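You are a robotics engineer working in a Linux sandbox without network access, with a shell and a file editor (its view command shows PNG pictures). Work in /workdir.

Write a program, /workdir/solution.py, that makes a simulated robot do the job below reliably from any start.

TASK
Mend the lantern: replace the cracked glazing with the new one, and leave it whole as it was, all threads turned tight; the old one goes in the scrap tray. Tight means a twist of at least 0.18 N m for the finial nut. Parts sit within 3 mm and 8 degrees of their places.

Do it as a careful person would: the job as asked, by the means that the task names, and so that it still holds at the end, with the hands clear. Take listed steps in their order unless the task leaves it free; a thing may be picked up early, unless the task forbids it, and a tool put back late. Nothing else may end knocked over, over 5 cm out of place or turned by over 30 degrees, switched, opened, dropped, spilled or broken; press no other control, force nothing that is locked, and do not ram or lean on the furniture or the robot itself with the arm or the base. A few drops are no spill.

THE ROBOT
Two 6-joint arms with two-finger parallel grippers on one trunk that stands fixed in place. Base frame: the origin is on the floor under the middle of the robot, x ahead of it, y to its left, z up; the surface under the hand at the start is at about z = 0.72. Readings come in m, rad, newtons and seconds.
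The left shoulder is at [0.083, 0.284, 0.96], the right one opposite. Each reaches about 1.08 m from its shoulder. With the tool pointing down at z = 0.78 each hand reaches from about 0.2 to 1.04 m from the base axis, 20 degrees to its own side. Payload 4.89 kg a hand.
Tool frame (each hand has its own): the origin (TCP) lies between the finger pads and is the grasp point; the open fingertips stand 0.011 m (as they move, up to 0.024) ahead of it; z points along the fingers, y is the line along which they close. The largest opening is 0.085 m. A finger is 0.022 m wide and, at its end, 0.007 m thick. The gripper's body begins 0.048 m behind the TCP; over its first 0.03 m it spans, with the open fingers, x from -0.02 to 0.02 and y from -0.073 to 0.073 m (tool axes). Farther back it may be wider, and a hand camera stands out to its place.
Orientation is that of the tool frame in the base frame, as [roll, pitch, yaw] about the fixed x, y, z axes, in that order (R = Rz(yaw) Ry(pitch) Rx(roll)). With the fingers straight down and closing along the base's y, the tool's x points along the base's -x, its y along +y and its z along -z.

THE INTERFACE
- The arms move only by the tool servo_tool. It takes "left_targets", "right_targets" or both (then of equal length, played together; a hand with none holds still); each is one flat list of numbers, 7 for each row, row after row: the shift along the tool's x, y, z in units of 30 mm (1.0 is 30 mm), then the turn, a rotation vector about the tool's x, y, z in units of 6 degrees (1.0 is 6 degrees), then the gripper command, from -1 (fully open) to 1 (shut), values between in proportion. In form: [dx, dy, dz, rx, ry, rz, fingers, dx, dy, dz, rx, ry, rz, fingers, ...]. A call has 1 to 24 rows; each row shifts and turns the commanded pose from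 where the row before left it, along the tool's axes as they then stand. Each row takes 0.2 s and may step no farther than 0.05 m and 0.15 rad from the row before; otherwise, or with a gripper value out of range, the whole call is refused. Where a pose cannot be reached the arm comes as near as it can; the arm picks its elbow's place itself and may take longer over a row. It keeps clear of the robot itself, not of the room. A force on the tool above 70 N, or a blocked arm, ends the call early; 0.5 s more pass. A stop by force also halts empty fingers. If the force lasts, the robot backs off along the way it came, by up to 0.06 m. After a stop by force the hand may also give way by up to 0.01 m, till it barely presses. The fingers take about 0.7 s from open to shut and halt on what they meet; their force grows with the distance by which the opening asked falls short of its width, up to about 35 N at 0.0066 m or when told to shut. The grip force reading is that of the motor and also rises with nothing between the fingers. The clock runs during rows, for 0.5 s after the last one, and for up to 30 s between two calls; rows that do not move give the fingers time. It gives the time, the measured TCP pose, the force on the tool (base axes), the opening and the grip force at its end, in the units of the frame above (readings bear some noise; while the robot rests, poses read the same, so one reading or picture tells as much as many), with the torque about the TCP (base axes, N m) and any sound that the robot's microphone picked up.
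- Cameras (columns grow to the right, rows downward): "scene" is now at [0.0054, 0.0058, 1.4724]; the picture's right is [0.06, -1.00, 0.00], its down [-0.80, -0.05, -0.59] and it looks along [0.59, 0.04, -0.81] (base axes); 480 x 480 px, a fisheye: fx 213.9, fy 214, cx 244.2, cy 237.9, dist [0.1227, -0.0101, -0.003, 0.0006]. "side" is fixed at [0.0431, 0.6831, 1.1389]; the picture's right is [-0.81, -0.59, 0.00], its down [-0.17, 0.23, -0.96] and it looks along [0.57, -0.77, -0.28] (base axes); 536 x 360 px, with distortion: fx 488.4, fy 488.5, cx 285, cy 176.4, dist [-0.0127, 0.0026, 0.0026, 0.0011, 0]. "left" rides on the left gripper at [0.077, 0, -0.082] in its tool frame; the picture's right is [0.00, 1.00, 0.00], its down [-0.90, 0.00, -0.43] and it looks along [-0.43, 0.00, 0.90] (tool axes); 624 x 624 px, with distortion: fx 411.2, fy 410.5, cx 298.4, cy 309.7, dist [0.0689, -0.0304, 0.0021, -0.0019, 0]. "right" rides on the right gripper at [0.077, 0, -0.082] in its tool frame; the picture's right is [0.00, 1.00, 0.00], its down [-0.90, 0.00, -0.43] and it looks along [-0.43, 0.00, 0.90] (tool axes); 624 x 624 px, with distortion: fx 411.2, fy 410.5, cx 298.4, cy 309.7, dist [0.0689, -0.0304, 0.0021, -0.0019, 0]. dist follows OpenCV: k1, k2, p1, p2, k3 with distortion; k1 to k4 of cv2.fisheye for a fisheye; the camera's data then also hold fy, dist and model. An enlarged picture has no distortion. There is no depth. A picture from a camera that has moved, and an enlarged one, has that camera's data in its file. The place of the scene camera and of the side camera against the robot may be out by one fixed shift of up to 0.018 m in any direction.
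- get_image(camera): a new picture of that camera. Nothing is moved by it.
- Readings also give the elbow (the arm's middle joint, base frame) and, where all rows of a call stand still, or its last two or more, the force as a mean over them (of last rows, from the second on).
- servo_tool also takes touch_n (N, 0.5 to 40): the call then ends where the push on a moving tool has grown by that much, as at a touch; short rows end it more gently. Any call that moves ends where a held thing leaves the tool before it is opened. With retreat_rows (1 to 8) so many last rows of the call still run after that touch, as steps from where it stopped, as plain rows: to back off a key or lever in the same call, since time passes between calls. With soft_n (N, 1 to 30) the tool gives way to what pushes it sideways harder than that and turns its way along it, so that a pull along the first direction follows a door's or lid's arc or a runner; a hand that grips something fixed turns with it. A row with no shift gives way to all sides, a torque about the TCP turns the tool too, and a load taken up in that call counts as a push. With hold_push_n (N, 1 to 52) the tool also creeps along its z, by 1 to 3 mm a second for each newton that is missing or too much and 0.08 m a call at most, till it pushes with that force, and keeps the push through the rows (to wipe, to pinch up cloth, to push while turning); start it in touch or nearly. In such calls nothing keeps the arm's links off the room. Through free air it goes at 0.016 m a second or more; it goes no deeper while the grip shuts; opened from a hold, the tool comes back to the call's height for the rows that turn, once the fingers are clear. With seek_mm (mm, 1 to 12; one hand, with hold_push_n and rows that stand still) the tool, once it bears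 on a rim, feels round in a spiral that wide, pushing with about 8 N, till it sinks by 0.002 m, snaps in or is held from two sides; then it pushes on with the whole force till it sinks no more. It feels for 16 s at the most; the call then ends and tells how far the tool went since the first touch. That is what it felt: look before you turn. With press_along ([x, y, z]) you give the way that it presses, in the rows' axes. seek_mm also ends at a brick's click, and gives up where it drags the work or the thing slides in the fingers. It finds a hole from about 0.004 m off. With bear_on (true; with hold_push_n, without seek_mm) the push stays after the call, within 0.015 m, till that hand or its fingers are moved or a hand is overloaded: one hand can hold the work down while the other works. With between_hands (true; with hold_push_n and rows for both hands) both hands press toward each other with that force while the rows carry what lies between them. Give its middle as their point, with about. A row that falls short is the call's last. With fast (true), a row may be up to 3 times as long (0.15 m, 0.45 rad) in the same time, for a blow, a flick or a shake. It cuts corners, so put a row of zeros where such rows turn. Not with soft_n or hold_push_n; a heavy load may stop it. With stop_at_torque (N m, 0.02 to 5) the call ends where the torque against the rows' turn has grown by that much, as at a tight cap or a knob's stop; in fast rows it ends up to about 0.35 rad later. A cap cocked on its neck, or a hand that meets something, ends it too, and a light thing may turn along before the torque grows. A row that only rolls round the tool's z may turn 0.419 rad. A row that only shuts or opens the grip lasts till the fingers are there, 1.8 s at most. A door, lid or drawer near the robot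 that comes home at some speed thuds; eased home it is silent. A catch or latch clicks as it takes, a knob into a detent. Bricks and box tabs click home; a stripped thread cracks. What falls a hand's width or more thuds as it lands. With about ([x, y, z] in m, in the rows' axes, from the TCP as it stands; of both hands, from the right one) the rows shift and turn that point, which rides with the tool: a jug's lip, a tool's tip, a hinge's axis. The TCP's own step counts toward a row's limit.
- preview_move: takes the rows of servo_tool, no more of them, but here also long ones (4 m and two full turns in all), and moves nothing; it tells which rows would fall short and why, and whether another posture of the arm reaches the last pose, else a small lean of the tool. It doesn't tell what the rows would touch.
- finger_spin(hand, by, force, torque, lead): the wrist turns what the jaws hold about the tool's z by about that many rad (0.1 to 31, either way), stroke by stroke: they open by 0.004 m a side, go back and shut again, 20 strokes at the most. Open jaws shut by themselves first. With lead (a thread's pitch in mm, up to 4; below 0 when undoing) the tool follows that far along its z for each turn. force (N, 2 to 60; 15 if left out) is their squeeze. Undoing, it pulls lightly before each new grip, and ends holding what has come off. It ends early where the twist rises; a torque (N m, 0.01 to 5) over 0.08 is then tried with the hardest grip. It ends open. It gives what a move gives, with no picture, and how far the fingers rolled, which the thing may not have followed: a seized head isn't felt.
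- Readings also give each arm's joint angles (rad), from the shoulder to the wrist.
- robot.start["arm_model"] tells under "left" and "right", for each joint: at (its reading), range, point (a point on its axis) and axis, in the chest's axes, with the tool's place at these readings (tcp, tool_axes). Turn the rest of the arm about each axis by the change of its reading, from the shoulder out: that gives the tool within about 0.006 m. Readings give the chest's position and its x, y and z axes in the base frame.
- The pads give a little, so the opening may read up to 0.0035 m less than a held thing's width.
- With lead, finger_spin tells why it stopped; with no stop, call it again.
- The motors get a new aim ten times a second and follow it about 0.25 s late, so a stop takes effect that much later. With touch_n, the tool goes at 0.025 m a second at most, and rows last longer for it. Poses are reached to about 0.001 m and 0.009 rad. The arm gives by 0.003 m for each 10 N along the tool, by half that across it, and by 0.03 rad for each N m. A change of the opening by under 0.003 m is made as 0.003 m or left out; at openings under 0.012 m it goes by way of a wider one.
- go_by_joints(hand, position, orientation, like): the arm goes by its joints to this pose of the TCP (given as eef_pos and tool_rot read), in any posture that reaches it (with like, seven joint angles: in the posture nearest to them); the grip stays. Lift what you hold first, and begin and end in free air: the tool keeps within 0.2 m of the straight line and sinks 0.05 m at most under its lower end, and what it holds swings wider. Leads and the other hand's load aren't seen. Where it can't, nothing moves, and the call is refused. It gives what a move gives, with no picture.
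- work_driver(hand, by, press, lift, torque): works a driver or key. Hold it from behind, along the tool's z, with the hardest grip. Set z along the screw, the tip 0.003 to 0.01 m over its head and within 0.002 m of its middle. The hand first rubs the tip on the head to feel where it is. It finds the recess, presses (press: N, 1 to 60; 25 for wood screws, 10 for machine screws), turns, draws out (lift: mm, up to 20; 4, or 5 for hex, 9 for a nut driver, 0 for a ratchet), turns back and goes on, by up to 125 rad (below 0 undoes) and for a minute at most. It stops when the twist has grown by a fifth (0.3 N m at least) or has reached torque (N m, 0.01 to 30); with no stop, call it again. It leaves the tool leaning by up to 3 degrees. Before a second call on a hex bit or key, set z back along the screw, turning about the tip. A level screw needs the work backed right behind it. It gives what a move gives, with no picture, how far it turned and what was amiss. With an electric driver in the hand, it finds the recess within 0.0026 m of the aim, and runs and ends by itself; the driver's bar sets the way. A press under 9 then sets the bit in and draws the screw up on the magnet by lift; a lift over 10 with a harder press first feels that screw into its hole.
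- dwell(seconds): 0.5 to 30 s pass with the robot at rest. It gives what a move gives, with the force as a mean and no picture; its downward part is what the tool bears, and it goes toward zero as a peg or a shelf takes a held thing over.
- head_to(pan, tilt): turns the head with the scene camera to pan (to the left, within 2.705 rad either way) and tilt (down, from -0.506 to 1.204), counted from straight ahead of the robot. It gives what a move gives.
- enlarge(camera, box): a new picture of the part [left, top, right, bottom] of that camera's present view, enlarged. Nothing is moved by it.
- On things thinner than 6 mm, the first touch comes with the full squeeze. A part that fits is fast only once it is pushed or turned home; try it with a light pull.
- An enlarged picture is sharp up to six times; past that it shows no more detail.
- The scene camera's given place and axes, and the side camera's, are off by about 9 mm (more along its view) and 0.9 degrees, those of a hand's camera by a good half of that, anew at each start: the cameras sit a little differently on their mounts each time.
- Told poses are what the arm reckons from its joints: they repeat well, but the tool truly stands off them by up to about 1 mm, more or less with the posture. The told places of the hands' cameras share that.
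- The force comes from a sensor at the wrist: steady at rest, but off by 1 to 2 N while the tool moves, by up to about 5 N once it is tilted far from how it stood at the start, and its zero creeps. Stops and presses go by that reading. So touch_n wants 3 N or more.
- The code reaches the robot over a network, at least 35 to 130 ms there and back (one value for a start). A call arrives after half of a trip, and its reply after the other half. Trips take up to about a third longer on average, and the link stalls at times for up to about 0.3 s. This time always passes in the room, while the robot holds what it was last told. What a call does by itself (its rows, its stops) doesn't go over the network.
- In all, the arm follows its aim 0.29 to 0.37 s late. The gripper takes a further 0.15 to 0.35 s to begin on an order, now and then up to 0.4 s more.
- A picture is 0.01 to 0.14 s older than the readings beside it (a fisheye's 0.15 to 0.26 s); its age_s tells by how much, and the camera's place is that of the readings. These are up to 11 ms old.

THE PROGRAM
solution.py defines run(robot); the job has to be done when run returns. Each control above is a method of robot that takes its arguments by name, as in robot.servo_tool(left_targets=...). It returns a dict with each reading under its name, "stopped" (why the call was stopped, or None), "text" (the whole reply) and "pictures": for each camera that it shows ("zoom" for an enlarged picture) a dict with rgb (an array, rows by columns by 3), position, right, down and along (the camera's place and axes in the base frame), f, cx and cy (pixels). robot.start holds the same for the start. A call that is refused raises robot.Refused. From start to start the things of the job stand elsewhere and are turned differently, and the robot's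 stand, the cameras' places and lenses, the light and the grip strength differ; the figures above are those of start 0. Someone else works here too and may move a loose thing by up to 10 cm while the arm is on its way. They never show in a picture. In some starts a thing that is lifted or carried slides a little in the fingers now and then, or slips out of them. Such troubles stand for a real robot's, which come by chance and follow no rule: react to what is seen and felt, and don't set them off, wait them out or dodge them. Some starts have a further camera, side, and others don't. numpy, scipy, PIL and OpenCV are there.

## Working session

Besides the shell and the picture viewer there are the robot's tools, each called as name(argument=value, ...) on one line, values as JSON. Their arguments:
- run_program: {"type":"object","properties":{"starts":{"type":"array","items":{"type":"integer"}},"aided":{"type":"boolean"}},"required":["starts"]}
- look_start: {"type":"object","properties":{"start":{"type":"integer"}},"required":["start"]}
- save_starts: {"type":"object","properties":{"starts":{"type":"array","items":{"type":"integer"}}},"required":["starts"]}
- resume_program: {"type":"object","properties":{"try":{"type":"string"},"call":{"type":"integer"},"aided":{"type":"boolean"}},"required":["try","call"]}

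Start 0 reads:
t: 0.0
left_eef_pos: [0.5034, 0.3598, 1.1332]
left_tool_rot: [-3.141, 0.0, 3.141]
left_wrist_force: [0.0, 0.1, 0.0]
left_torque: [-0.02, 0.0, 0.0]
left_width: 0.0853
left_finger_force: 0.1
left_joint angles: [-0.169, -0.154, 0.0, 1.737, 1.583, 1.571, -0.169]
left_elbow: [-0.0032, 0.4021, 1.3798]
right_eef_pos: [0.6072, -0.1612, 1.0725]
right_tool_rot: [-3.141, 0.0, -3.141]
right_wrist_force: [-0.1, 0.1, 0.0]
right_torque: [-0.01, -0.02, 0.0]
right_width: 0.0853
right_finger_force: 0.1
right_joint angles: [0.218, 0.244, 0.0, 1.475, 1.719, 1.571, 0.218]
right_elbow: [0.159, -0.3908, 1.3719]
chest position: [-0.0002, -0.0001, 0.9599]
chest axes: [[1.0, 0.0, 0.0], [0.0, 1.0, 0.0], [0.0, 0.0, 1.0]]
head pan, tilt: [0.063, 0.939]
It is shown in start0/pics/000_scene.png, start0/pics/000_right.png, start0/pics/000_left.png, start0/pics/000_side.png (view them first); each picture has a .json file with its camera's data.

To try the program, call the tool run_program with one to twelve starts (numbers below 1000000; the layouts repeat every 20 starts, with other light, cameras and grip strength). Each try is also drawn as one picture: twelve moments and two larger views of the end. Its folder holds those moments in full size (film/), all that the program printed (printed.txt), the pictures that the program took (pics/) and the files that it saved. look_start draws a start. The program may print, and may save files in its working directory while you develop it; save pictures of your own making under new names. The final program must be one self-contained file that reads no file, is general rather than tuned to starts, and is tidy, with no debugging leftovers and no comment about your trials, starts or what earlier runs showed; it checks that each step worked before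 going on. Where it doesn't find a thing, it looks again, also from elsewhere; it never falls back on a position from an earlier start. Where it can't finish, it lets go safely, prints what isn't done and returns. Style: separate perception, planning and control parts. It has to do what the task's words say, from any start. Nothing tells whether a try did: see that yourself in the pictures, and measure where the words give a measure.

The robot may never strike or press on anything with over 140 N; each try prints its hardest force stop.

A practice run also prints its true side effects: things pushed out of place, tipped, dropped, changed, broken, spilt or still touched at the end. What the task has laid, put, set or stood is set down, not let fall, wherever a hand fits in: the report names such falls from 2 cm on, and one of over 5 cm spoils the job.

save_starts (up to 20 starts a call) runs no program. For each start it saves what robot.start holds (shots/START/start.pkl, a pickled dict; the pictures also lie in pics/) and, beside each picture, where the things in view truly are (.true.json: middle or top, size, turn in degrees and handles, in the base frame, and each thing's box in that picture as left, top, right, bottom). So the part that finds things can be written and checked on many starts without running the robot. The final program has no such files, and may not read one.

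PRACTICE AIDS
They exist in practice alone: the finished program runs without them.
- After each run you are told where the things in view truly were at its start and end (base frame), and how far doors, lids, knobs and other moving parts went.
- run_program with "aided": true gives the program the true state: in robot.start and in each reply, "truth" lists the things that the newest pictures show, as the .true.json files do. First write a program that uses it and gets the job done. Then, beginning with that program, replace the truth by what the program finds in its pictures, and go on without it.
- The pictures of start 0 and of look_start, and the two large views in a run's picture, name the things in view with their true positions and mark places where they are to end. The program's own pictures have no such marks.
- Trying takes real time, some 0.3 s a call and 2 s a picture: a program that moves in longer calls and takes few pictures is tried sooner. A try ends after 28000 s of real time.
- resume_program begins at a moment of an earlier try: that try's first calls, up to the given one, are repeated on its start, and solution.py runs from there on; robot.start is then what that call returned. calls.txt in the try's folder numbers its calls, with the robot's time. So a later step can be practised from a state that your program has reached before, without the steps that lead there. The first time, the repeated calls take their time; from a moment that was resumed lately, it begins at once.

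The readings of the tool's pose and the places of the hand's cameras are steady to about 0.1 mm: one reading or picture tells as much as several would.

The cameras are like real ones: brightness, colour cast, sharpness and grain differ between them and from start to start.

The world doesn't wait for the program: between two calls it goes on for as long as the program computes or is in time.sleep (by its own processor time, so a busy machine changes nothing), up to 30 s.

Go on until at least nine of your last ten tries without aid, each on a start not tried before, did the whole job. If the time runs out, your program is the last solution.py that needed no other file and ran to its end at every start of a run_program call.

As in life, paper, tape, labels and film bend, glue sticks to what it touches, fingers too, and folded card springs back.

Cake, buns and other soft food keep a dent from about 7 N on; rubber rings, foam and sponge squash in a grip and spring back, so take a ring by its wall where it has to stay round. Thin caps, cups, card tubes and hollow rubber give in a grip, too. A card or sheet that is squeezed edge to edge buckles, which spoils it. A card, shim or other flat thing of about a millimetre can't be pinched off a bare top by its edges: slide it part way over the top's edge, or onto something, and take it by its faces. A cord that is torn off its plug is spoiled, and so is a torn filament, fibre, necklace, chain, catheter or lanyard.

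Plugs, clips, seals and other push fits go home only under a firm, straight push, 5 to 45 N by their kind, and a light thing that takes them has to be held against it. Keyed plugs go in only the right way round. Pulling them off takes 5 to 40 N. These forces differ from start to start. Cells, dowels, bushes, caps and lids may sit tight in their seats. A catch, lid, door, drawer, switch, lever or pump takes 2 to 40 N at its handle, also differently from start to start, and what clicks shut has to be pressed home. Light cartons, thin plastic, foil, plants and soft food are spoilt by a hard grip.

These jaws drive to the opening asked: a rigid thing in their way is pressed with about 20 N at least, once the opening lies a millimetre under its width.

```bash
cd /workdir; ls -laR . | head -50; cat start0/pics/*.json; nproc; free -g; python3 -V
```

```text
.:
total 16
drwxr-xr-x  4 agent agent 4096 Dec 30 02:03 .
drwxr-xr-x 22 root  root  4096 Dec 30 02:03 ..
drwxr-xr-x  2 agent agent 4096 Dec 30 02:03 pics
drwxr-xr-x  3 agent agent 4096 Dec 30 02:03 start0

./pics:
total 8
drwxr-xr-x 2 agent agent 4096 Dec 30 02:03 .
drwxr-xr-x 4 agent agent 4096 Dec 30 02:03 ..

./start0:
total 12
drwxr-xr-x 3 agent agent 4096 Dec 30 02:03 .
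drwxr-xr-x 4 agent agent 4096 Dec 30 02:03 ..
drwxr-xr-x 2 agent agent 4096 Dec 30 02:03 pics

./start0/pics:
total 1304
drwxr-xr-x 2 agent agent   4096 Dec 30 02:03 .
drwxr-xr-x 3 agent agent   4096 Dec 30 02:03 ..
-rw-r--r-- 1 agent agent    271 Jan  1  1970 000_left.json
-rw-r--r-- 1 agent agent 387226 Jan  1  1970 000_left.png
-rw-r--r-- 1 agent agent    276 Jan  1  1970 000_right.json
-rw-r--r-- 1 agent agent 403264 Jan  1  1970 000_right.png
-rw-r--r-- 1 agent agent    273 Jan  1  1970 000_scene.json
-rw-r--r-- 1 agent agent 278316 Jan  1  1970 000_scene.png
-rw-r--r-- 1 agent agent    275 Jan  1  1970 000_side.json
-rw-r--r-- 1 agent agent 236954 Jan  1  1970 000_side.png
{"position": [0.4273, 0.3602, 1.2135], "right": [0.0013, 1.0, -0.0], "down": [0.9024, -0.0011, 0.431], "along": [0.431, -0.0005, -0.9024], "f": 411.2, "cx": 298.4, "cy": 309.7, "fy": 410.5, "dist": [0.0689, -0.0304, 0.0021, -0.0019, 0], "model": "radial", "age_s": 0.031}{"position": [0.5308, -0.1612, 1.1537], "right": [0.0013, 1.0, -0.0003], "down": [0.9024, -0.001, 0.4309], "along": [0.4309, -0.0009, -0.9024], "f": 411.2, "cx": 298.4, "cy": 309.7, "fy": 410.5, "dist": [0.0689, -0.0304, 0.0021, -0.0019, 0], "model": "radial", "age_s": 0.032}{"position": [0.0054, 0.0058, 1.4724], "right": [0.0634, -0.998, 0.0], "down": [-0.8048, -0.0511, -0.5913], "along": [0.5901, 0.0375, -0.8065], "f": 213.9, "cx": 244.2, "cy": 237.9, "fy": 214.0, "dist": [0.1227, -0.0101, -0.003, 0.0006], "model": "fisheye", "age_s": 0.225}{"position": [0.0431, 0.6831, 1.1389], "right": [-0.806, -0.592, 0.0], "down": [-0.1664, 0.2266, -0.9597], "along": [0.5681, -0.7735, -0.2811], "f": 488.4, "cx": 285.0, "cy": 176.4, "fy": 488.5, "dist": [-0.0127, 0.0026, 0.0026, 0.0011, 0], "model": "radial", "age_s": 0.082}2
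               total        used        free      shared  buff/cache   available
Mem:               3           0           3           0           0           3
Swap:              0           0           0
Python 3.13.15
```

View /workdir/start0/pics/000_scene.png

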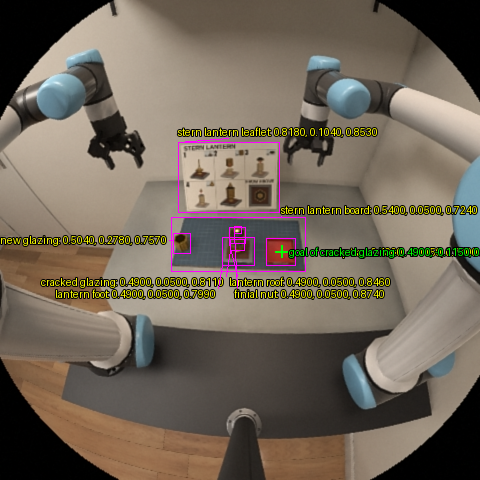

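View /workdir/start0/pics/000_right.png

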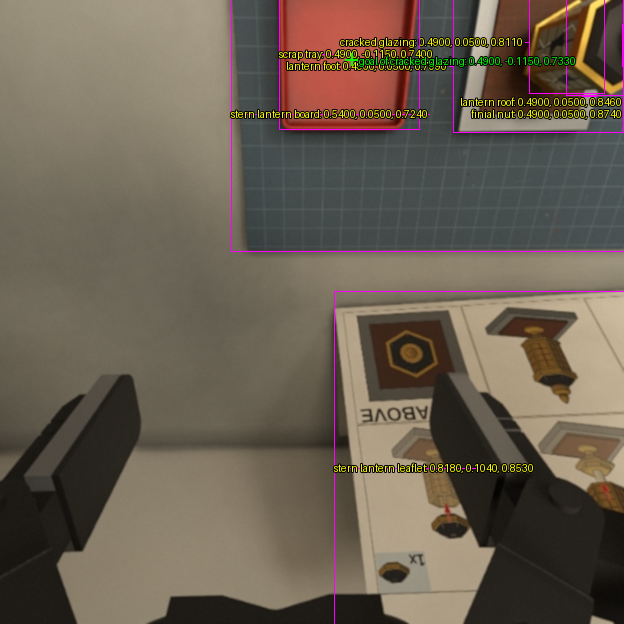

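View /workdir/start0/pics/000_left.png

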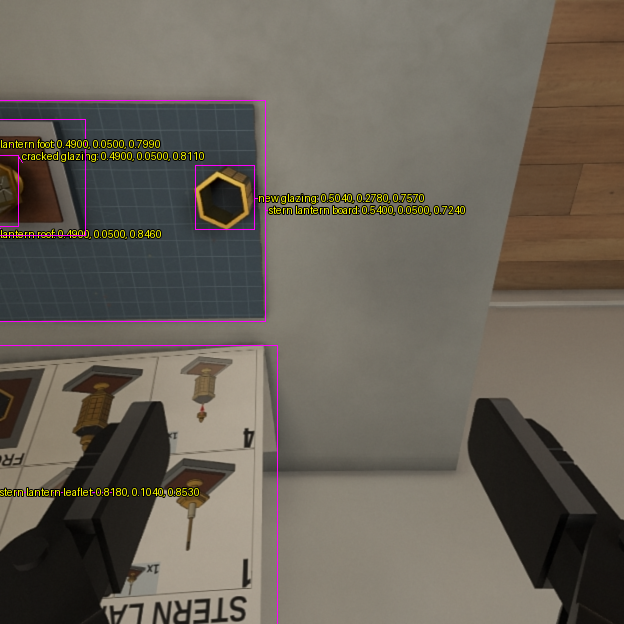

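View /workdir/start0/pics/000_side.png

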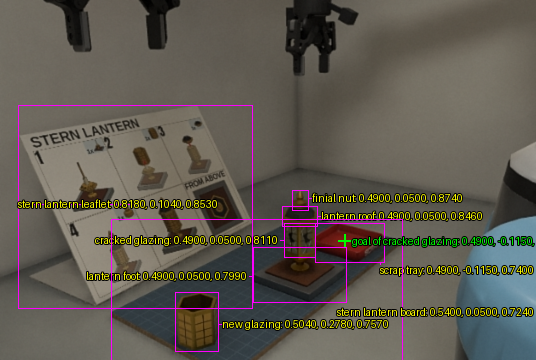

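save_starts(starts=[0,1,2,3,4,5,6,7,8,9,10,11,12,13,14,15,16,17,18,19])

```text
shots/0: start.pkl, pics/000_scene.true.json, pics/000_right.true.json, pics/000_left.true.json, pics/000_side.true.json
shots/1: start.pkl, pics/000_scene.true.json, pics/000_right.true.json, pics/000_left.true.json, pics/000_side.true.json
shots/2: start.pkl, pics/000_scene.true.json, pics/000_right.true.json, pics/000_left.true.json, pics/000_side.true.json
shots/3: start.pkl, pics/000_scene.true.json, pics/000_right.true.json, pics/000_left.true.json, pics/000_side.true.json
shots/4: start.pkl, pics/000_scene.true.json, pics/000_right.true.json, pics/000_left.true.json, pics/000_side.true.json
shots/5: start.pkl, pics/000_scene.true.json, pics/000_right.true.json, pics/000_left.true.json, pics/000_side.true.json
shots/6: start.pkl, pics/000_scene.true.json, pics/000_right.true.json, pics/000_left.true.json, pics/000_side.true.json
shots/7: start.pkl, pics/000_scene.true.json, pics/000_right.true.json, pics/000_left.true.json, pics/000_side.true.json
shots/8: start.pkl, pics/000_scene.true.json, pics/000_right.true.json, pics/000_left.true.json, pics/000_side.true.json
shots/9: start.pkl, pics/000_scene.true.json, pics/000_right.true.json, pics/000_left.true.json, pics/000_side.true.json
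shots/10: start.pkl, pics/000_scene.true.json, pics/000_right.true.json, pics/000_left.true.json, pics/000_side.true.json
shots/11: start.pkl, pics/000_scene.true.json, pics/000_right.true.json, pics/000_left.true.json, pics/000_side.true.json
shots/12: start.pkl, pics/000_scene.true.json, pics/000_right.true.json, pics/000_left.true.json, pics/000_side.true.json
shots/13: start.pkl, pics/000_scene.true.json, pics/000_right.true.json, pics/000_left.true.json, pics/000_side.true.json
shots/14: start.pkl, pics/000_scene.true.json, pics/000_right.true.json, pics/000_left.true.json, pics/000_side.true.json
shots/15: start.pkl, pics/000_scene.true.json, pics/000_right.true.json, pics/000_left.true.json, pics/000_side.true.json
shots/16: start.pkl, pics/000_scene.true.json, pics/000_right.true.json, pics/000_left.true.json, pics/000_side.true.json
shots/17: start.pkl, pics/000_scene.true.json, pics/000_right.true.json, pics/000_left.true.json, pics/000_side.true.json
shots/18: start.pkl, pics/000_scene.true.json, pics/000_right.true.json, pics/000_left.true.json, pics/000_side.true.json
shots/19: start.pkl, pics/000_scene.true.json, pics/000_right.true.json, pics/000_left.true.json, pics/000_side.true.json
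```

```bash
cd /workdir; ls shots/0 shots/0/pics; cat shots/0/pics/000_scene.true.json; echo; python3 -c "
import pickle,numpy as np
s=pickle.load(open('shots/0/start.pkl','rb'))
for k,v in s.items():
    if k=='pictures':
        for c,p in v.items(): print(c,{a:(b if a!='rgb' else b.shape) for a,b in p.items()})
    else: print(k,repr(v))
"; pip list 2>/dev/null
```

```text
shots/0:
pics
start.pkl

shots/0/pics:
000_left.json
000_left.png
000_left.true.json
000_right.json
000_right.png
000_right.true.json
000_scene.json
000_scene.png
000_scene.true.json
000_side.json
000_side.png
000_side.true.json
{"time_s": 0.0, "things": [{"name": "new glazing", "centre": [0.504, 0.278, 0.757], "size": [0.05, 0.058, 0.056], "yaw": 34.0, "tilt": 0, "foot_top_z": [0.729, 0.785], "box": [173, 233, 190, 253]}, {"name": "lantern roof", "centre": [0.49, 0.05, 0.846], "size": [0.056, 0.065, 0.026], "yaw": -90.0, "tilt": 0, "foot_top_z": [0.833, 0.859], "box": [229, 227, 245, 243]}, {"name": "finial nut", "centre": [0.49, 0.05, 0.874], "size": [0.026, 0.026, 0.03], "yaw": -90.0, "tilt": 0, "foot_top_z": [0.859, 0.889], "box": [234, 226, 241, 233]}, {"name": "cracked glazing", "centre": [0.49, 0.05, 0.811], "size": [0.05, 0.058, 0.056], "yaw": -90.0, "tilt": 0, "foot_top_z": [0.783, 0.839], "box": [230, 239, 244, 250]}, {"name": "lantern scrap", "top": [0.49, -0.115, 0.733], "size": [0.104, 0.104], "yaw": -90.0}, {"name": "scrap tray", "centre": [0.49, -0.115, 0.74], "size": [0.11, 0.11, 0.022], "yaw": -90.0, "tilt": 0, "foot_top_z": [0.729, 0.751], "box": [266, 238, 295, 265]}, {"name": "lantern foot", "centre": [0.49, 0.05, 0.799], "size": [0.116, 0.116, 0.14], "yaw": -90.0, "tilt": 0, "foot_top_z": [0.729, 0.869], "box": [222, 237, 254, 265]}, {"name": "stern lantern board", "centre": [0.54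, 0.05, 0.724], "size": [0.52, 0.25, 0.009], "yaw": -90.0, "tilt": 0, "foot_top_z": [0.72, 0.729], "box": [171, 217, 305, 271]}, {"name": "stern lantern leaflet", "centre": [0.818, 0.104, 0.853], "size": [0.42, 0.193, 0.265], "yaw": -86.0, "tilt": 0, "foot_top_z": [0.72, 0.985], "box": [178, 142, 279, 212]}]}
stopped None
text 't: 0.0\nleft_eef_pos: [0.5034, 0.3598, 1.1332]\nleft_tool_rot: [-3.141, 0.0, 3.141]\nleft_wrist_force: [0.0, 0.1, 0.0]\nleft_torque: [-0.02, 0.0, 0.0]\nleft_width: 0.0853\nleft_finger_force: 0.1\nleft_joint angles: [-0.169, -0.154, 0.0, 1.737, 1.583, 1.571, -0.169]\nleft_elbow: [-0.0032, 0.4021, 1.3798]\nright_eef_pos: [0.6072, -0.1612, 1.0725]\nright_tool_rot: [-3.141, 0.0, -3.141]\nright_wrist_force: [-0.1, 0.1, 0.0]\nright_torque: [-0.01, -0.02, 0.0]\nright_width: 0.0853\nright_finger_force: 0.1\nright_joint angles: [0.218, 0.244, 0.0, 1.475, 1.719, 1.571, 0.218]\nright_elbow: [0.159, -0.3908, 1.3719]\nchest position: [-0.0002, -0.0001, 0.9599]\nchest axes: [[1.0, 0.0, 0.0], [0.0, 1.0, 0.0], [0.0, 0.0, 1.0]]\nhead pan, tilt: [0.063, 0.939]'
t 0.0
left_eef_pos [0.5034, 0.3598, 1.1332]
left_tool_rot [-3.141, 0.0, 3.141]
left_wrist_force [0.0, 0.1, 0.0]
left_torque [-0.02, 0.0, 0.0]
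left_width 0.0853
left_finger_force 0.1
left_joint angles [-0.169, -0.154, 0.0, 1.737, 1.583, 1.571, -0.169]
left_elbow [-0.0032, 0.4021, 1.3798]
right_eef_pos [0.6072, -0.1612, 1.0725]
right_tool_rot [-3.141, 0.0, -3.141]
right_wrist_force [-0.1, 0.1, 0.0]
right_torque [-0.01, -0.02, 0.0]
right_width 0.0853
right_finger_force 0.1
right_joint angles [0.218, 0.244, 0.0, 1.475, 1.719, 1.571, 0.218]
right_elbow [0.159, -0.3908, 1.3719]
chest position [-0.0002, -0.0001, 0.9599]
chest axes [[1.0, 0.0, 0.0], [0.0, 1.0, 0.0], [0.0, 0.0, 1.0]]
head pan, tilt [0.063, 0.939]
scene {'position': array([0.0054, 0.0058, 1.4724]), 'right': array([ 0.0634, -0.998 ,  0.    ]), 'down': array([-0.8048, -0.0511, -0.5913]), 'along': array([ 0.5901,  0.0375, -0.8065]), 'f': 213.9, 'cx': 244.2, 'cy': 237.9, 'fy': 214.0, 'dist': array([ 0.1227, -0.0101, -0.003 ,  0.0006]), 'model': 'fisheye', 'age_s': 0.225, 'rgb': (480, 480, 3)}
right {'position': array([ 0.5308, -0.1612,  1.1537]), 'right': array([ 1.3e-03,  1.0e+00, -3.0e-04]), 'down': array([ 0.9024, -0.001 ,  0.4309]), 'along': array([ 4.309e-01, -9.000e-04, -9.024e-01]), 'f': 411.2, 'cx': 298.4, 'cy': 309.7, 'fy': 410.5, 'dist': array([ 0.0689, -0.0304,  0.0021, -0.0019,  0.    ]), 'model': 'radial', 'age_s': 0.032, 'rgb': (624, 624, 3)}
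left {'position': array([0.4273, 0.3602, 1.2135]), 'right': array([ 0.0013,  1.    , -0.    ]), 'down': array([ 0.9024, -0.0011,  0.431 ]), 'along': array([ 4.310e-01, -5.000e-04, -9.024e-01]), 'f': 411.2, 'cx': 298.4, 'cy': 309.7, 'fy': 410.5, 'dist': array([ 0.0689, -0.0304,  0.0021, -0.0019,  0.    ]), 'model': 'radial', 'age_s': 0.031, 'rgb': (624, 624, 3)}
side {'position': array([0.0431, 0.6831, 1.1389]), 'right': array([-0.806, -0.592,  0.   ]), 'down': array([-0.1664,  0.2266, -0.9597]), 'along': array([ 0.5681, -0.7735, -0.2811]), 'f': 488.4, 'cx': 285.0, 'cy': 176.4, 'fy': 488.5, 'dist': array([-0.0127,  0.0026,  0.0026,  0.0011,  0.    ]), 'model': 'radial', 'age_s': 0.082, 'rgb': (360, 536, 3)}
arm_model {'left': {'at': [-0.16877, -0.15324, 0.00017, 1.73625, 1.58301, 1.57097, -0.16842], 'range': [[-2.96706, 2.96706], [-1.65806, 1.95477], [0.0, 0.0], [0.03491, 2.86234], [-1.15192, 4.76475], [-2.96706, 2.96706], [-3.05433, 3.05433]], 'point': [[0.06, 0.42, 0.0], [0.0832, 0.284, 0.0], [0.0832, 0.284, 0.0], [-0.0028, 0.4022, 0.42], [0.3836, 0.468, 0.4152], [0.405, 0.3428, 0.4152], [0.5036, 0.3596, 0.3152]], 'axis': [[0.0, 0.0, -1.0], [-0.1679, 0.9858, 0.0], [0.0, 0.0, 0.0], [-0.1679, 0.9858, 0.0], [0.1679, -0.9858, 0.0], [0.9858, 0.1679, 0.0], [0.0, -0.0002, 1.0]], 'slides': [False, False, False, False, False, False, False], 'tcp': [0.5036, 0.3597, 0.1732], 'tool_axes': [[-1.0, -0.0002, 0.0], [-0.0002, 1.0, 0.0002], [0.0, 0.0002, -1.0]]}, 'right': {'at': [0.21869, 0.24382, 0.0, 1.47533, 1.71897, 1.57062, 0.21834], 'range': [[-2.96706, 2.96706], [-1.65806, 1.95477], [0.0, 0.0], [0.03491, 2.86234], [-1.15192, 4.76475], [-2.96706, 2.96706], [-3.05433, 3.05433]], 'point': [[0.06, -0.42, 0.0], [0.0301, -0.2853, 0.0], [0.0301, -0.2853, 0.0], [0.1586, -0.3909, 0.4124],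 [0.5371, -0.3068, 0.3545], [0.5095, -0.1829, 0.3545], [0.6071, -0.1612, 0.2545]], 'axis': [[0.0, 0.0, 1.0], [-0.2169, 0.9762, 0.0], [0.0, 0.0, 0.0], [-0.2169, 0.9762, 0.0], [0.2169, -0.9762, 0.0], [-0.9762, -0.2169, 0.0001], [-0.0002, 0.0001, -1.0]], 'slides': [False, False, False, False, False, False, False], 'tcp': [0.6071, -0.1611, 0.1125], 'tool_axes': [[-1.0, -0.0003, 0.0002], [-0.0003, 1.0, 0.0001], [-0.0002, 0.0001, -1.0]]}}
```

```bash
cd /workdir; python3 -c "
import json,pickle,glob
for i in range(20):
    s=pickle.load(open(f'shots/{i}/start.pkl','rb'))
    print('---',i,list(s['pictures']),s['left_eef_pos'],s['right_eef_pos'],s['left_tool_rot'],s['right_tool_rot'],s['head pan, tilt'],s['chest position'])
    th={}
    for f in glob.glob(f'shots/{i}/pics/*.true.json'):
        for t in json.load(open(f))['things']: th[t['name']]=t
    for n in sorted(th):
        t=th[n]; print('   ',n,t.get('centre',t.get('top')),t['size'],t['yaw'],t.get('tilt'),t.get('foot_top_z'))
"; python3 -c "import cv2,scipy,numpy;print(cv2.__version__,scipy.__version__,numpy.__version__)"; python3 -c "import matplotlib"
```

```text
--- 0 ['scene', 'right', 'left', 'side'] [0.5034, 0.3598, 1.1332] [0.6072, -0.1612, 1.0725] [-3.141, 0.0, 3.141] [-3.141, 0.0, -3.141] [0.063, 0.939] [-0.0002, -0.0001, 0.9599]
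    cracked glazing [0.49, 0.05, 0.811] [0.05, 0.058, 0.056] -90.0 0 [0.783, 0.839]
    finial nut [0.49, 0.05, 0.874] [0.026, 0.026, 0.03] -90.0 0 [0.859, 0.889]
    lantern foot [0.49, 0.05, 0.799] [0.116, 0.116, 0.14] -90.0 0 [0.729, 0.869]
    lantern roof [0.49, 0.05, 0.846] [0.056, 0.065, 0.026] -90.0 0 [0.833, 0.859]
    lantern scrap [0.49, -0.115, 0.733] [0.104, 0.104] -90.0 None None
    new glazing [0.504, 0.278, 0.757] [0.05, 0.058, 0.056] 34.0 0 [0.729, 0.785]
    scrap tray [0.49, -0.115, 0.74] [0.11, 0.11, 0.022] -90.0 0 [0.729, 0.751]
    stern lantern board [0.54, 0.05, 0.724] [0.52, 0.25, 0.009] -90.0 0 [0.72, 0.729]
    stern lantern leaflet [0.818, 0.104, 0.853] [0.42, 0.193, 0.265] -86.0 0 [0.72, 0.985]
--- 1 ['scene', 'right', 'left', 'side'] [0.5209, 0.207, 1.0422] [0.6215, -0.3523, 1.1196] [-3.142, 0.0, -3.142] [3.142, 0.0, 3.141] [-0.616, 1.201] [-0.0001, 0.0002, 0.96]
    cracked glazing [0.59, -0.05, 0.811] [0.05, 0.058, 0.056] -90.0 0 [0.783, 0.839]
    finial nut [0.59, -0.05, 0.874] [0.026, 0.026, 0.03] -90.0 0 [0.859, 0.889]
    lantern foot [0.59, -0.05, 0.799] [0.116, 0.116, 0.14] -90.0 0 [0.729, 0.869]
    lantern roof [0.59, -0.05, 0.846] [0.056, 0.065, 0.026] -90.0 0 [0.833, 0.859]
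    lantern scrap [0.59, -0.215, 0.733] [0.104, 0.104] -90.0 None None
    new glazing [0.601, 0.081, 0.757] [0.05, 0.058, 0.056] -21.0 0 [0.729, 0.785]
    scrap tray [0.59, -0.215, 0.74] [0.11, 0.11, 0.022] -90.0 0 [0.729, 0.751]
    stern lantern board [0.64, -0.05, 0.724] [0.52, 0.25, 0.009] -90.0 0 [0.72, 0.729]
--- 2 ['scene', 'right', 'left', 'side'] [0.5757, 0.1627, 1.1332] [0.6262, -0.2608, 1.0559] [-3.14, -0.002, 3.142] [3.142, 0.0, 3.142] [0.049, 0.812] [0.0, -0.0, 0.96]
    cracked glazing [0.64, -0.05, 0.811] [0.05, 0.058, 0.056] -90.0 0 [0.783, 0.839]
    finial nut [0.64, -0.05, 0.874] [0.026, 0.026, 0.03] -90.0 0 [0.859, 0.889]
    lantern foot [0.64, -0.05, 0.799] [0.116, 0.116, 0.14] -90.0 0 [0.729, 0.869]
    lantern roof [0.64, -0.05, 0.846] [0.056, 0.065, 0.026] -90.0 0 [0.833, 0.859]
    lantern scrap [0.64, -0.215, 0.733] [0.104, 0.104] -90.0 None None
    new glazing [0.662, 0.174, 0.757] [0.05, 0.058, 0.056] 166.0 0 [0.729, 0.785]
    scrap tray [0.64, -0.215, 0.74] [0.11, 0.11, 0.022] -90.0 0 [0.729, 0.751]
    stern lantern board [0.69, -0.05, 0.724] [0.52, 0.25, 0.009] -90.0 0 [0.72, 0.729]
--- 3 ['scene', 'right', 'left', 'side'] [0.5524, 0.0944, 1.0381] [0.6554, -0.4454, 1.0562] [-3.141, 0.0, -3.14] [3.142, -0.002, -3.138] [0.23, 0.572] [-0.0, 0.0, 0.9599]
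    cracked glazing [0.54, -0.1, 0.811] [0.05, 0.058, 0.056] -90.0 0 [0.783, 0.839]
    finial nut [0.54, -0.1, 0.874] [0.026, 0.026, 0.03] -90.0 0 [0.859, 0.889]
    lantern foot [0.54, -0.1, 0.799] [0.116, 0.116, 0.14] -90.0 0 [0.729, 0.869]
    lantern roof [0.54, -0.1, 0.846] [0.056, 0.065, 0.026] -90.0 0 [0.833, 0.859]
    lantern scrap [0.54, -0.265, 0.733] [0.104, 0.104] -90.0 None None
    new glazing [0.555, 0.016, 0.757] [0.05, 0.058, 0.056] 178.0 0 [0.729, 0.785]
    scrap tray [0.54, -0.265, 0.74] [0.11, 0.11, 0.022] -90.0 0 [0.729, 0.751]
    stern lantern board [0.59, -0.1, 0.724] [0.52, 0.25, 0.009] -90.0 0 [0.72, 0.729]
    stern lantern leaflet [0.862, -0.176, 0.853] [0.42, 0.193, 0.265] -95.0 0 [0.72, 0.985]
--- 4 ['scene', 'right', 'left', 'side'] [0.6042, 0.3065, 1.0453] [0.5402, -0.1505, 1.0333] [3.14, -0.002, 3.14] [3.141, 0.0, -3.141] [-0.436, 1.201] [0.0, -0.0001, 0.9599]
    cracked glazing [0.64, 0.05, 0.811] [0.05, 0.058, 0.056] -90.0 0 [0.783, 0.839]
    finial nut [0.64, 0.05, 0.874] [0.026, 0.026, 0.03] -90.0 0 [0.859, 0.889]
    lantern foot [0.64, 0.05, 0.799] [0.116, 0.116, 0.14] -90.0 0 [0.729, 0.869]
    lantern roof [0.64, 0.05, 0.846] [0.056, 0.065, 0.026] -90.0 0 [0.833, 0.859]
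    lantern scrap [0.64, -0.115, 0.733] [0.104, 0.104] -90.0 None None
    new glazing [0.627, 0.238, 0.757] [0.05, 0.058, 0.056] -107.0 0 [0.729, 0.785]
    scrap tray [0.64, -0.115, 0.74] [0.11, 0.11, 0.022] -90.0 0 [0.729, 0.751]
    stern lantern board [0.69, 0.05, 0.724] [0.52, 0.25, 0.009] -90.0 0 [0.72, 0.729]
--- 5 ['scene', 'right', 'left', 'side'] [0.625, 0.2895, 1.0675] [0.5455, -0.1296, 1.1382] [-3.141, 0.0, 3.141] [-3.141, -0.002, 3.141] [0.394, 0.525] [0.0002, -0.0002, 0.9601]
    cracked glazing [0.69, 0.05, 0.811] [0.05, 0.058, 0.056] -90.0 0 [0.783, 0.839]
    finial nut [0.69, 0.05, 0.874] [0.026, 0.026, 0.03] -90.0 0 [0.859, 0.889]
    lantern foot [0.69, 0.05, 0.799] [0.116, 0.116, 0.14] -90.0 0 [0.729, 0.869]
    lantern roof [0.69, 0.05, 0.846] [0.056, 0.065, 0.026] -90.0 0 [0.833, 0.859]
    lantern scrap [0.69, -0.115, 0.733] [0.104, 0.104] -90.0 None None
    new glazing [0.689, 0.259, 0.757] [0.05, 0.058, 0.056] 131.0 0 [0.729, 0.785]
    scrap tray [0.69, -0.115, 0.74] [0.11, 0.11, 0.022] -90.0 0 [0.729, 0.751]
    stern lantern board [0.74, 0.05, 0.724] [0.52, 0.25, 0.009] -90.0 0 [0.72, 0.729]
--- 6 ['scene', 'right', 'left', 'side'] [0.5945, 0.2748, 1.1363] [0.5429, -0.1386, 1.061] [3.142, 0.002, 3.142] [3.142, 0.0, -3.141] [0.134, 0.812] [-0.0001, 0.0001, 0.9601]
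    cracked glazing [0.69, 0.05, 0.811] [0.05, 0.058, 0.056] -90.0 0 [0.783, 0.839]
    finial nut [0.69, 0.05, 0.874] [0.026, 0.026, 0.03] -90.0 0 [0.859, 0.889]
    lantern foot [0.69, 0.05, 0.799] [0.116, 0.116, 0.14] -90.0 0 [0.729, 0.869]
    lantern roof [0.69, 0.05, 0.846] [0.056, 0.065, 0.026] -90.0 0 [0.833, 0.859]
    lantern scrap [0.69, -0.115, 0.733] [0.104, 0.104] -90.0 None None
    new glazing [0.692, 0.25, 0.757] [0.05, 0.058, 0.056] 126.0 0 [0.729, 0.785]
    scrap tray [0.69, -0.115, 0.74] [0.11, 0.11, 0.022] -90.0 0 [0.729, 0.751]
    stern lantern board [0.74, 0.05, 0.724] [0.52, 0.25, 0.009] -90.0 0 [0.72, 0.729]
--- 7 ['scene', 'right', 'left', 'side'] [0.5522, 0.095, 1.0589] [0.5235, -0.3504, 1.1235] [3.141, 0.0, -3.14] [3.142, 0.002, -3.14] [-0.585, 0.597] [-0.0001, 0.0, 0.96]
    cracked glazing [0.49, -0.1, 0.811] [0.05, 0.058, 0.056] -90.0 0 [0.783, 0.839]
    finial nut [0.49, -0.1, 0.874] [0.026, 0.026, 0.03] -90.0 0 [0.859, 0.889]
    lantern foot [0.49, -0.1, 0.799] [0.116, 0.116, 0.14] -90.0 0 [0.729, 0.869]
    lantern roof [0.49, -0.1, 0.846] [0.056, 0.065, 0.026] -90.0 0 [0.833, 0.859]
    lantern scrap [0.49, -0.265, 0.733] [0.104, 0.104] -90.0 None None
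    new glazing [0.523, 0.047, 0.757] [0.05, 0.058, 0.056] 160.0 0 [0.729, 0.785]
    scrap tray [0.49, -0.265, 0.74] [0.11, 0.11, 0.022] -90.0 0 [0.729, 0.751]
    stern lantern board [0.54, -0.1, 0.724] [0.52, 0.25, 0.009] -90.0 0 [0.72, 0.729]
    stern lantern leaflet [0.808, -0.024, 0.853] [0.42, 0.193, 0.265] -91.0 0 [0.72, 0.985]
--- 8 ['scene', 'right', 'left', 'side'] [0.5477, 0.1186, 1.0717] [0.5546, -0.3644, 1.0657] [3.142, 0.0, 3.141] [-3.141, 0.0, -3.142] [0.044, 0.963] [-0.0001, 0.0003, 0.96]
    cracked glazing [0.64, -0.1, 0.811] [0.05, 0.058, 0.056] -90.0 0 [0.783, 0.839]
    finial nut [0.64, -0.1, 0.874] [0.026, 0.026, 0.03] -90.0 0 [0.859, 0.889]
    lantern foot [0.64, -0.1, 0.799] [0.116, 0.116, 0.14] -90.0 0 [0.729, 0.869]
    lantern roof [0.64, -0.1, 0.846] [0.056, 0.065, 0.026] -90.0 0 [0.833, 0.859]
    lantern scrap [0.64, -0.265, 0.733] [0.104, 0.104] -90.0 None None
    new glazing [0.589, 0.135, 0.757] [0.05, 0.058, 0.056] -23.0 0 [0.729, 0.785]
    scrap tray [0.64, -0.265, 0.74] [0.11, 0.11, 0.022] -90.0 0 [0.729, 0.751]
    stern lantern board [0.69, -0.1, 0.724] [0.52, 0.25, 0.009] -90.0 0 [0.72, 0.729]
--- 9 ['scene', 'right', 'left', 'side'] [0.6379, 0.3329, 1.1097] [0.5627, -0.1984, 1.1124] [3.142, 0.0, -3.141] [-3.14, 0.002, 3.136] [-0.145, 1.005] [-0.0, -0.0, 0.9599]
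    cracked glazing [0.49, 0.05, 0.811] [0.05, 0.058, 0.056] -90.0 0 [0.783, 0.839]
    finial nut [0.49, 0.05, 0.874] [0.026, 0.026, 0.03] -90.0 0 [0.859, 0.889]
    lantern foot [0.49, 0.05, 0.799] [0.116, 0.116, 0.14] -90.0 0 [0.729, 0.869]
    lantern roof [0.49, 0.05, 0.846] [0.056, 0.065, 0.026] -90.0 0 [0.833, 0.859]
    lantern scrap [0.49, -0.115, 0.733] [0.104, 0.104] -90.0 None None
    new glazing [0.524, 0.158, 0.757] [0.05, 0.058, 0.056] -118.0 0 [0.729, 0.785]
    scrap tray [0.49, -0.115, 0.74] [0.11, 0.11, 0.022] -90.0 0 [0.729, 0.751]
    stern lantern leaflet [0.803, 0.023, 0.853] [0.42, 0.193, 0.265] -86.0 0 [0.72, 0.985]
--- 10 ['scene', 'right', 'left', 'side'] [0.6183, 0.2109, 1.0634] [0.5334, -0.3412, 1.0979] [-3.141, 0.0, -3.14] [3.142, 0.0, -3.14] [-0.089, 0.883] [0.0, 0.0001, 0.9601]
    cracked glazing [0.49, -0.05, 0.811] [0.05, 0.058, 0.056] -90.0 0 [0.783, 0.839]
    finial nut [0.49, -0.05, 0.874] [0.026, 0.026, 0.03] -90.0 0 [0.859, 0.889]
    lantern foot [0.49, -0.05, 0.799] [0.116, 0.116, 0.14] -90.0 0 [0.729, 0.869]
    lantern roof [0.49, -0.05, 0.846] [0.056, 0.065, 0.026] -90.0 0 [0.833, 0.859]
    lantern scrap [0.49, -0.215, 0.733] [0.104, 0.104] -90.0 None None
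    new glazing [0.425, 0.118, 0.757] [0.05, 0.058, 0.056] -143.0 0 [0.729, 0.785]
    scrap tray [0.49, -0.215, 0.74] [0.11, 0.11, 0.022] -90.0 0 [0.729, 0.751]
    stern lantern board [0.54, -0.05, 0.724] [0.52, 0.25, 0.009] -90.0 0 [0.72, 0.729]
    stern lantern leaflet [0.795, -0.093, 0.853] [0.42, 0.193, 0.265] -95.0 0 [0.72, 0.985]
--- 11 ['scene', 'right', 'left', 'side'] [0.5408, 0.3023, 1.1177] [0.5384, -0.155, 1.1311] [-3.138, 0.002, -3.138] [3.14, -0.003, -3.14] [0.12, 0.859] [0.0001, 0.0001, 0.96]
    cracked glazing [0.64, 0.05, 0.811] [0.05, 0.058, 0.056] -90.0 0 [0.783, 0.839]
    finial nut [0.64, 0.05, 0.874] [0.026, 0.026, 0.03] -90.0 0 [0.859, 0.889]
    lantern foot [0.64, 0.05, 0.799] [0.116, 0.116, 0.14] -90.0 0 [0.729, 0.869]
    lantern roof [0.64, 0.05, 0.846] [0.056, 0.065, 0.026] -90.0 0 [0.833, 0.859]
    lantern scrap [0.64, -0.115, 0.733] [0.104, 0.104] -90.0 None None
    new glazing [0.685, 0.216, 0.757] [0.05, 0.058, 0.056] -136.0 0 [0.729, 0.785]
    scrap tray [0.64, -0.115, 0.74] [0.11, 0.11, 0.022] -90.0 0 [0.729, 0.751]
--- 12 ['scene', 'right', 'left', 'side'] [0.6155, 0.1946, 1.1187] [0.5854, -0.3046, 1.1272] [-3.14, -0.002, -3.14] [3.142, 0.0, -3.14] [0.044, 0.99] [0.0, 0.0, 0.9601]
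    cracked glazing [0.54, -0.1, 0.811] [0.05, 0.058, 0.056] -90.0 0 [0.783, 0.839]
    finial nut [0.54, -0.1, 0.874] [0.026, 0.026, 0.03] -90.0 0 [0.859, 0.889]
    lantern foot [0.54, -0.1, 0.799] [0.116, 0.116, 0.14] -90.0 0 [0.729, 0.869]
    lantern roof [0.54, -0.1, 0.846] [0.056, 0.065, 0.026] -90.0 0 [0.833, 0.859]
    lantern scrap [0.54, -0.265, 0.733] [0.104, 0.104] -90.0 None None
    new glazing [0.519, 0.1, 0.757] [0.05, 0.058, 0.056] 124.0 0 [0.729, 0.785]
    scrap tray [0.54, -0.265, 0.74] [0.11, 0.11, 0.022] -90.0 0 [0.729, 0.751]
--- 13 ['scene', 'right', 'left', 'side'] [0.5243, 0.1987, 1.1205] [0.5107, -0.2315, 1.1315] [-3.142, 0.0, -3.141] [-3.141, 0.002, 3.141] [-0.101, 0.929] [-0.0001, 0.0, 0.96]
    cracked glazing [0.54, 0.0, 0.811] [0.05, 0.058, 0.056] -90.0 0 [0.783, 0.839]
    finial nut [0.54, 0.0, 0.874] [0.026, 0.026, 0.03] -90.0 0 [0.859, 0.889]
    lantern foot [0.54, 0.0, 0.799] [0.116, 0.116, 0.14] -90.0 0 [0.729, 0.869]
    lantern roof [0.54, 0.0, 0.846] [0.056, 0.065, 0.026] -90.0 0 [0.833, 0.859]
    lantern scrap [0.54, -0.165, 0.733] [0.104, 0.104] -90.0 None None
    new glazing [0.558, 0.121, 0.757] [0.05, 0.058, 0.056] -152.0 0 [0.729, 0.785]
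    scrap tray [0.54, -0.165, 0.74] [0.11, 0.11, 0.022] -90.0 0 [0.729, 0.751]
    stern lantern board [0.59, 0.0, 0.724] [0.52, 0.25, 0.009] -90.0 0 [0.72, 0.729]
--- 14 ['scene', 'right', 'left', 'side'] [0.6715, 0.3314, 1.0757] [0.5437, -0.136, 1.0718] [-3.141, 0.0, -3.141] [3.142, 0.0, -3.14] [-0.213, 0.977] [-0.0001, -0.0001, 0.9598]
    cracked glazing [0.69, 0.05, 0.811] [0.05, 0.058, 0.056] -90.0 0 [0.783, 0.839]
    finial nut [0.69, 0.05, 0.874] [0.026, 0.026, 0.03] -90.0 0 [0.859, 0.889]
    lantern foot [0.69, 0.05, 0.799] [0.116, 0.116, 0.14] -90.0 0 [0.729, 0.869]
    lantern roof [0.69, 0.05, 0.846] [0.056, 0.065, 0.026] -90.0 0 [0.833, 0.859]
    lantern scrap [0.69, -0.115, 0.733] [0.104, 0.104] -90.0 None None
    new glazing [0.727, 0.24, 0.757] [0.05, 0.058, 0.056] 90.0 0 [0.729, 0.785]
    scrap tray [0.69, -0.115, 0.74] [0.11, 0.11, 0.022] -90.0 0 [0.729, 0.751]
    stern lantern board [0.74, 0.05, 0.724] [0.52, 0.25, 0.009] -90.0 0 [0.72, 0.729]
--- 15 ['scene', 'right', 'left', 'side'] [0.5554, 0.2297, 1.1192] [0.5252, -0.1955, 1.1204] [-3.142, 0.0, -3.141] [3.14, 0.0, -3.142] [-0.14, 0.909] [-0.0001, -0.0, 0.9601]
    cracked glazing [0.59, 0.0, 0.811] [0.05, 0.058, 0.056] -90.0 0 [0.783, 0.839]
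    finial nut [0.59, 0.0, 0.874] [0.026, 0.026, 0.03] -90.0 0 [0.859, 0.889]
    lantern foot [0.59, 0.0, 0.799] [0.116, 0.116, 0.14] -90.0 0 [0.729, 0.869]
    lantern roof [0.59, 0.0, 0.846] [0.056, 0.065, 0.026] -90.0 0 [0.833, 0.859]
    lantern scrap [0.59, -0.165, 0.733] [0.104, 0.104] -90.0 None None
    new glazing [0.625, 0.142, 0.757] [0.05, 0.058, 0.056] -19.0 0 [0.729, 0.785]
    scrap tray [0.59, -0.165, 0.74] [0.11, 0.11, 0.022] -90.0 0 [0.729, 0.751]
--- 16 ['scene', 'right', 'left', 'side'] [0.5804, 0.2923, 1.0875] [0.5068, -0.2389, 1.0733] [-3.139, 0.0, -3.141] [3.142, -0.001, -3.142] [-0.066, 0.813] [-0.0001, -0.0001, 0.9601]
    cracked glazing [0.59, 0.0, 0.811] [0.05, 0.058, 0.056] -90.0 0 [0.783, 0.839]
    finial nut [0.59, 0.0, 0.874] [0.026, 0.026, 0.03] -90.0 0 [0.859, 0.889]
    lantern foot [0.59, 0.0, 0.799] [0.116, 0.116, 0.14] -90.0 0 [0.729, 0.869]
    lantern roof [0.59, 0.0, 0.846] [0.056, 0.065, 0.026] -90.0 0 [0.833, 0.859]
    lantern scrap [0.59, -0.165, 0.733] [0.104, 0.104] -90.0 None None
    new glazing [0.588, 0.197, 0.757] [0.05, 0.058, 0.056] -3.0 0 [0.729, 0.785]
    scrap tray [0.59, -0.165, 0.74] [0.11, 0.11, 0.022] -90.0 0 [0.729, 0.751]
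    stern lantern board [0.64, 0.0, 0.724] [0.52, 0.25, 0.009] -90.0 0 [0.72, 0.729]
--- 17 ['scene', 'right', 'left', 'side'] [0.4981, 0.2569, 1.0924] [0.5993, -0.2704, 1.0827] [-3.142, 0.0, 3.142] [-3.142, 0.0, -3.141] [0.188, 0.946] [-0.0001, -0.0001, 0.9597]
    cracked glazing [0.49, 0.0, 0.811] [0.05, 0.058, 0.056] -90.0 0 [0.783, 0.839]
    finial nut [0.49, 0.0, 0.874] [0.026, 0.026, 0.03] -90.0 0 [0.859, 0.889]
    lantern foot [0.49, 0.0, 0.799] [0.116, 0.116, 0.14] -90.0 0 [0.729, 0.869]
    lantern roof [0.49, 0.0, 0.846] [0.056, 0.065, 0.026] -90.0 0 [0.833, 0.859]
    lantern scrap [0.49, -0.165, 0.733] [0.104, 0.104] -90.0 None None
    new glazing [0.423, 0.191, 0.757] [0.05, 0.058, 0.056] -131.0 0 [0.729, 0.785]
    scrap tray [0.49, -0.165, 0.74] [0.11, 0.11, 0.022] -90.0 0 [0.729, 0.751]
    stern lantern leaflet [0.802, 0.107, 0.853] [0.42, 0.193, 0.265] -85.0 0 [0.72, 0.985]
--- 18 ['scene', 'right', 'left', 'side'] [0.5743, 0.1841, 1.0834] [0.6314, -0.4171, 1.0892] [-3.141, 0.0, -3.142] [3.142, 0.0, -3.142] [-0.51, 1.007] [-0.0001, -0.0001, 0.9601]
    cracked glazing [0.59, -0.05, 0.811] [0.05, 0.058, 0.056] -90.0 0 [0.783, 0.839]
    finial nut [0.59, -0.05, 0.874] [0.026, 0.026, 0.03] -90.0 0 [0.859, 0.889]
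    lantern foot [0.59, -0.05, 0.799] [0.116, 0.116, 0.14] -90.0 0 [0.729, 0.869]
    lantern roof [0.59, -0.05, 0.846] [0.056, 0.065, 0.026] -90.0 0 [0.833, 0.859]
    lantern scrap [0.59, -0.215, 0.733] [0.104, 0.104] -90.0 None None
    new glazing [0.496, 0.066, 0.753] [0.05, 0.058, 0.056] -106.0 13 [0.718, 0.789]
    scrap tray [0.59, -0.215, 0.74] [0.11, 0.11, 0.022] -90.0 0 [0.729, 0.751]
    stern lantern board [0.64, -0.05, 0.724] [0.52, 0.25, 0.009] -90.0 0 [0.72, 0.729]
--- 19 ['scene', 'right', 'left', 'side'] [0.5342, 0.1692, 1.0399] [0.6395, -0.3501, 1.0315] [3.142, 0.0, -3.14] [-3.142, 0.0, -3.14] [0.002, 0.831] [0.0, -0.0002, 0.9601]
    cracked glazing [0.59, -0.05, 0.811] [0.05, 0.058, 0.056] -90.0 0 [0.783, 0.839]
    finial nut [0.59, -0.05, 0.874] [0.026, 0.026, 0.03] -90.0 0 [0.859, 0.889]
    lantern foot [0.59, -0.05, 0.799] [0.116, 0.116, 0.14] -90.0 0 [0.729, 0.869]
    lantern roof [0.59, -0.05, 0.846] [0.056, 0.065, 0.026] -90.0 0 [0.833, 0.859]
    lantern scrap [0.59, -0.215, 0.733] [0.104, 0.104] -90.0 None None
    new glazing [0.635, 0.084, 0.757] [0.05, 0.058, 0.056] 136.0 0 [0.729, 0.785]
    scrap tray [0.59, -0.215, 0.74] [0.11, 0.11, 0.022] -90.0 0 [0.729, 0.751]
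    stern lantern board [0.64, -0.05, 0.724] [0.52, 0.25, 0.009] -90.0 0 [0.72, 0.729]
    stern lantern leaflet [0.889, 0.017, 0.853] [0.42, 0.193, 0.265] -91.0 0 [0.72, 0.985]
4.12.0 1.16.1 2.3.5Traceback (most recent call last):
  File "<string>", line 1, in <module>
    import matplotlib
ModuleNotFoundError: No module named 'matplotlib'
```

```bash
cd /workdir; mkdir -p v; python3 -c "
import pickle,numpy as np,cv2
ims=[]
for i in range(20):
    s=pickle.load(open(f'shots/{i}/start.pkl','rb'))
    im=s['pictures']['scene']['rgb'][100:340,120:360]
    im=cv2.resize(im,(400,400),interpolation=cv2.INTER_CUBIC)
    cv2.putText(im,str(i),(5,25),0,0.8,(255,255,0),2)
    ims.append(im)
g=np.vstack([np.hstack(ims[r*5:r*5+5]) for r in range(4)])
cv2.imwrite('v/scenes.png',g[...,::-1])
"
```

```text
(no output)
```

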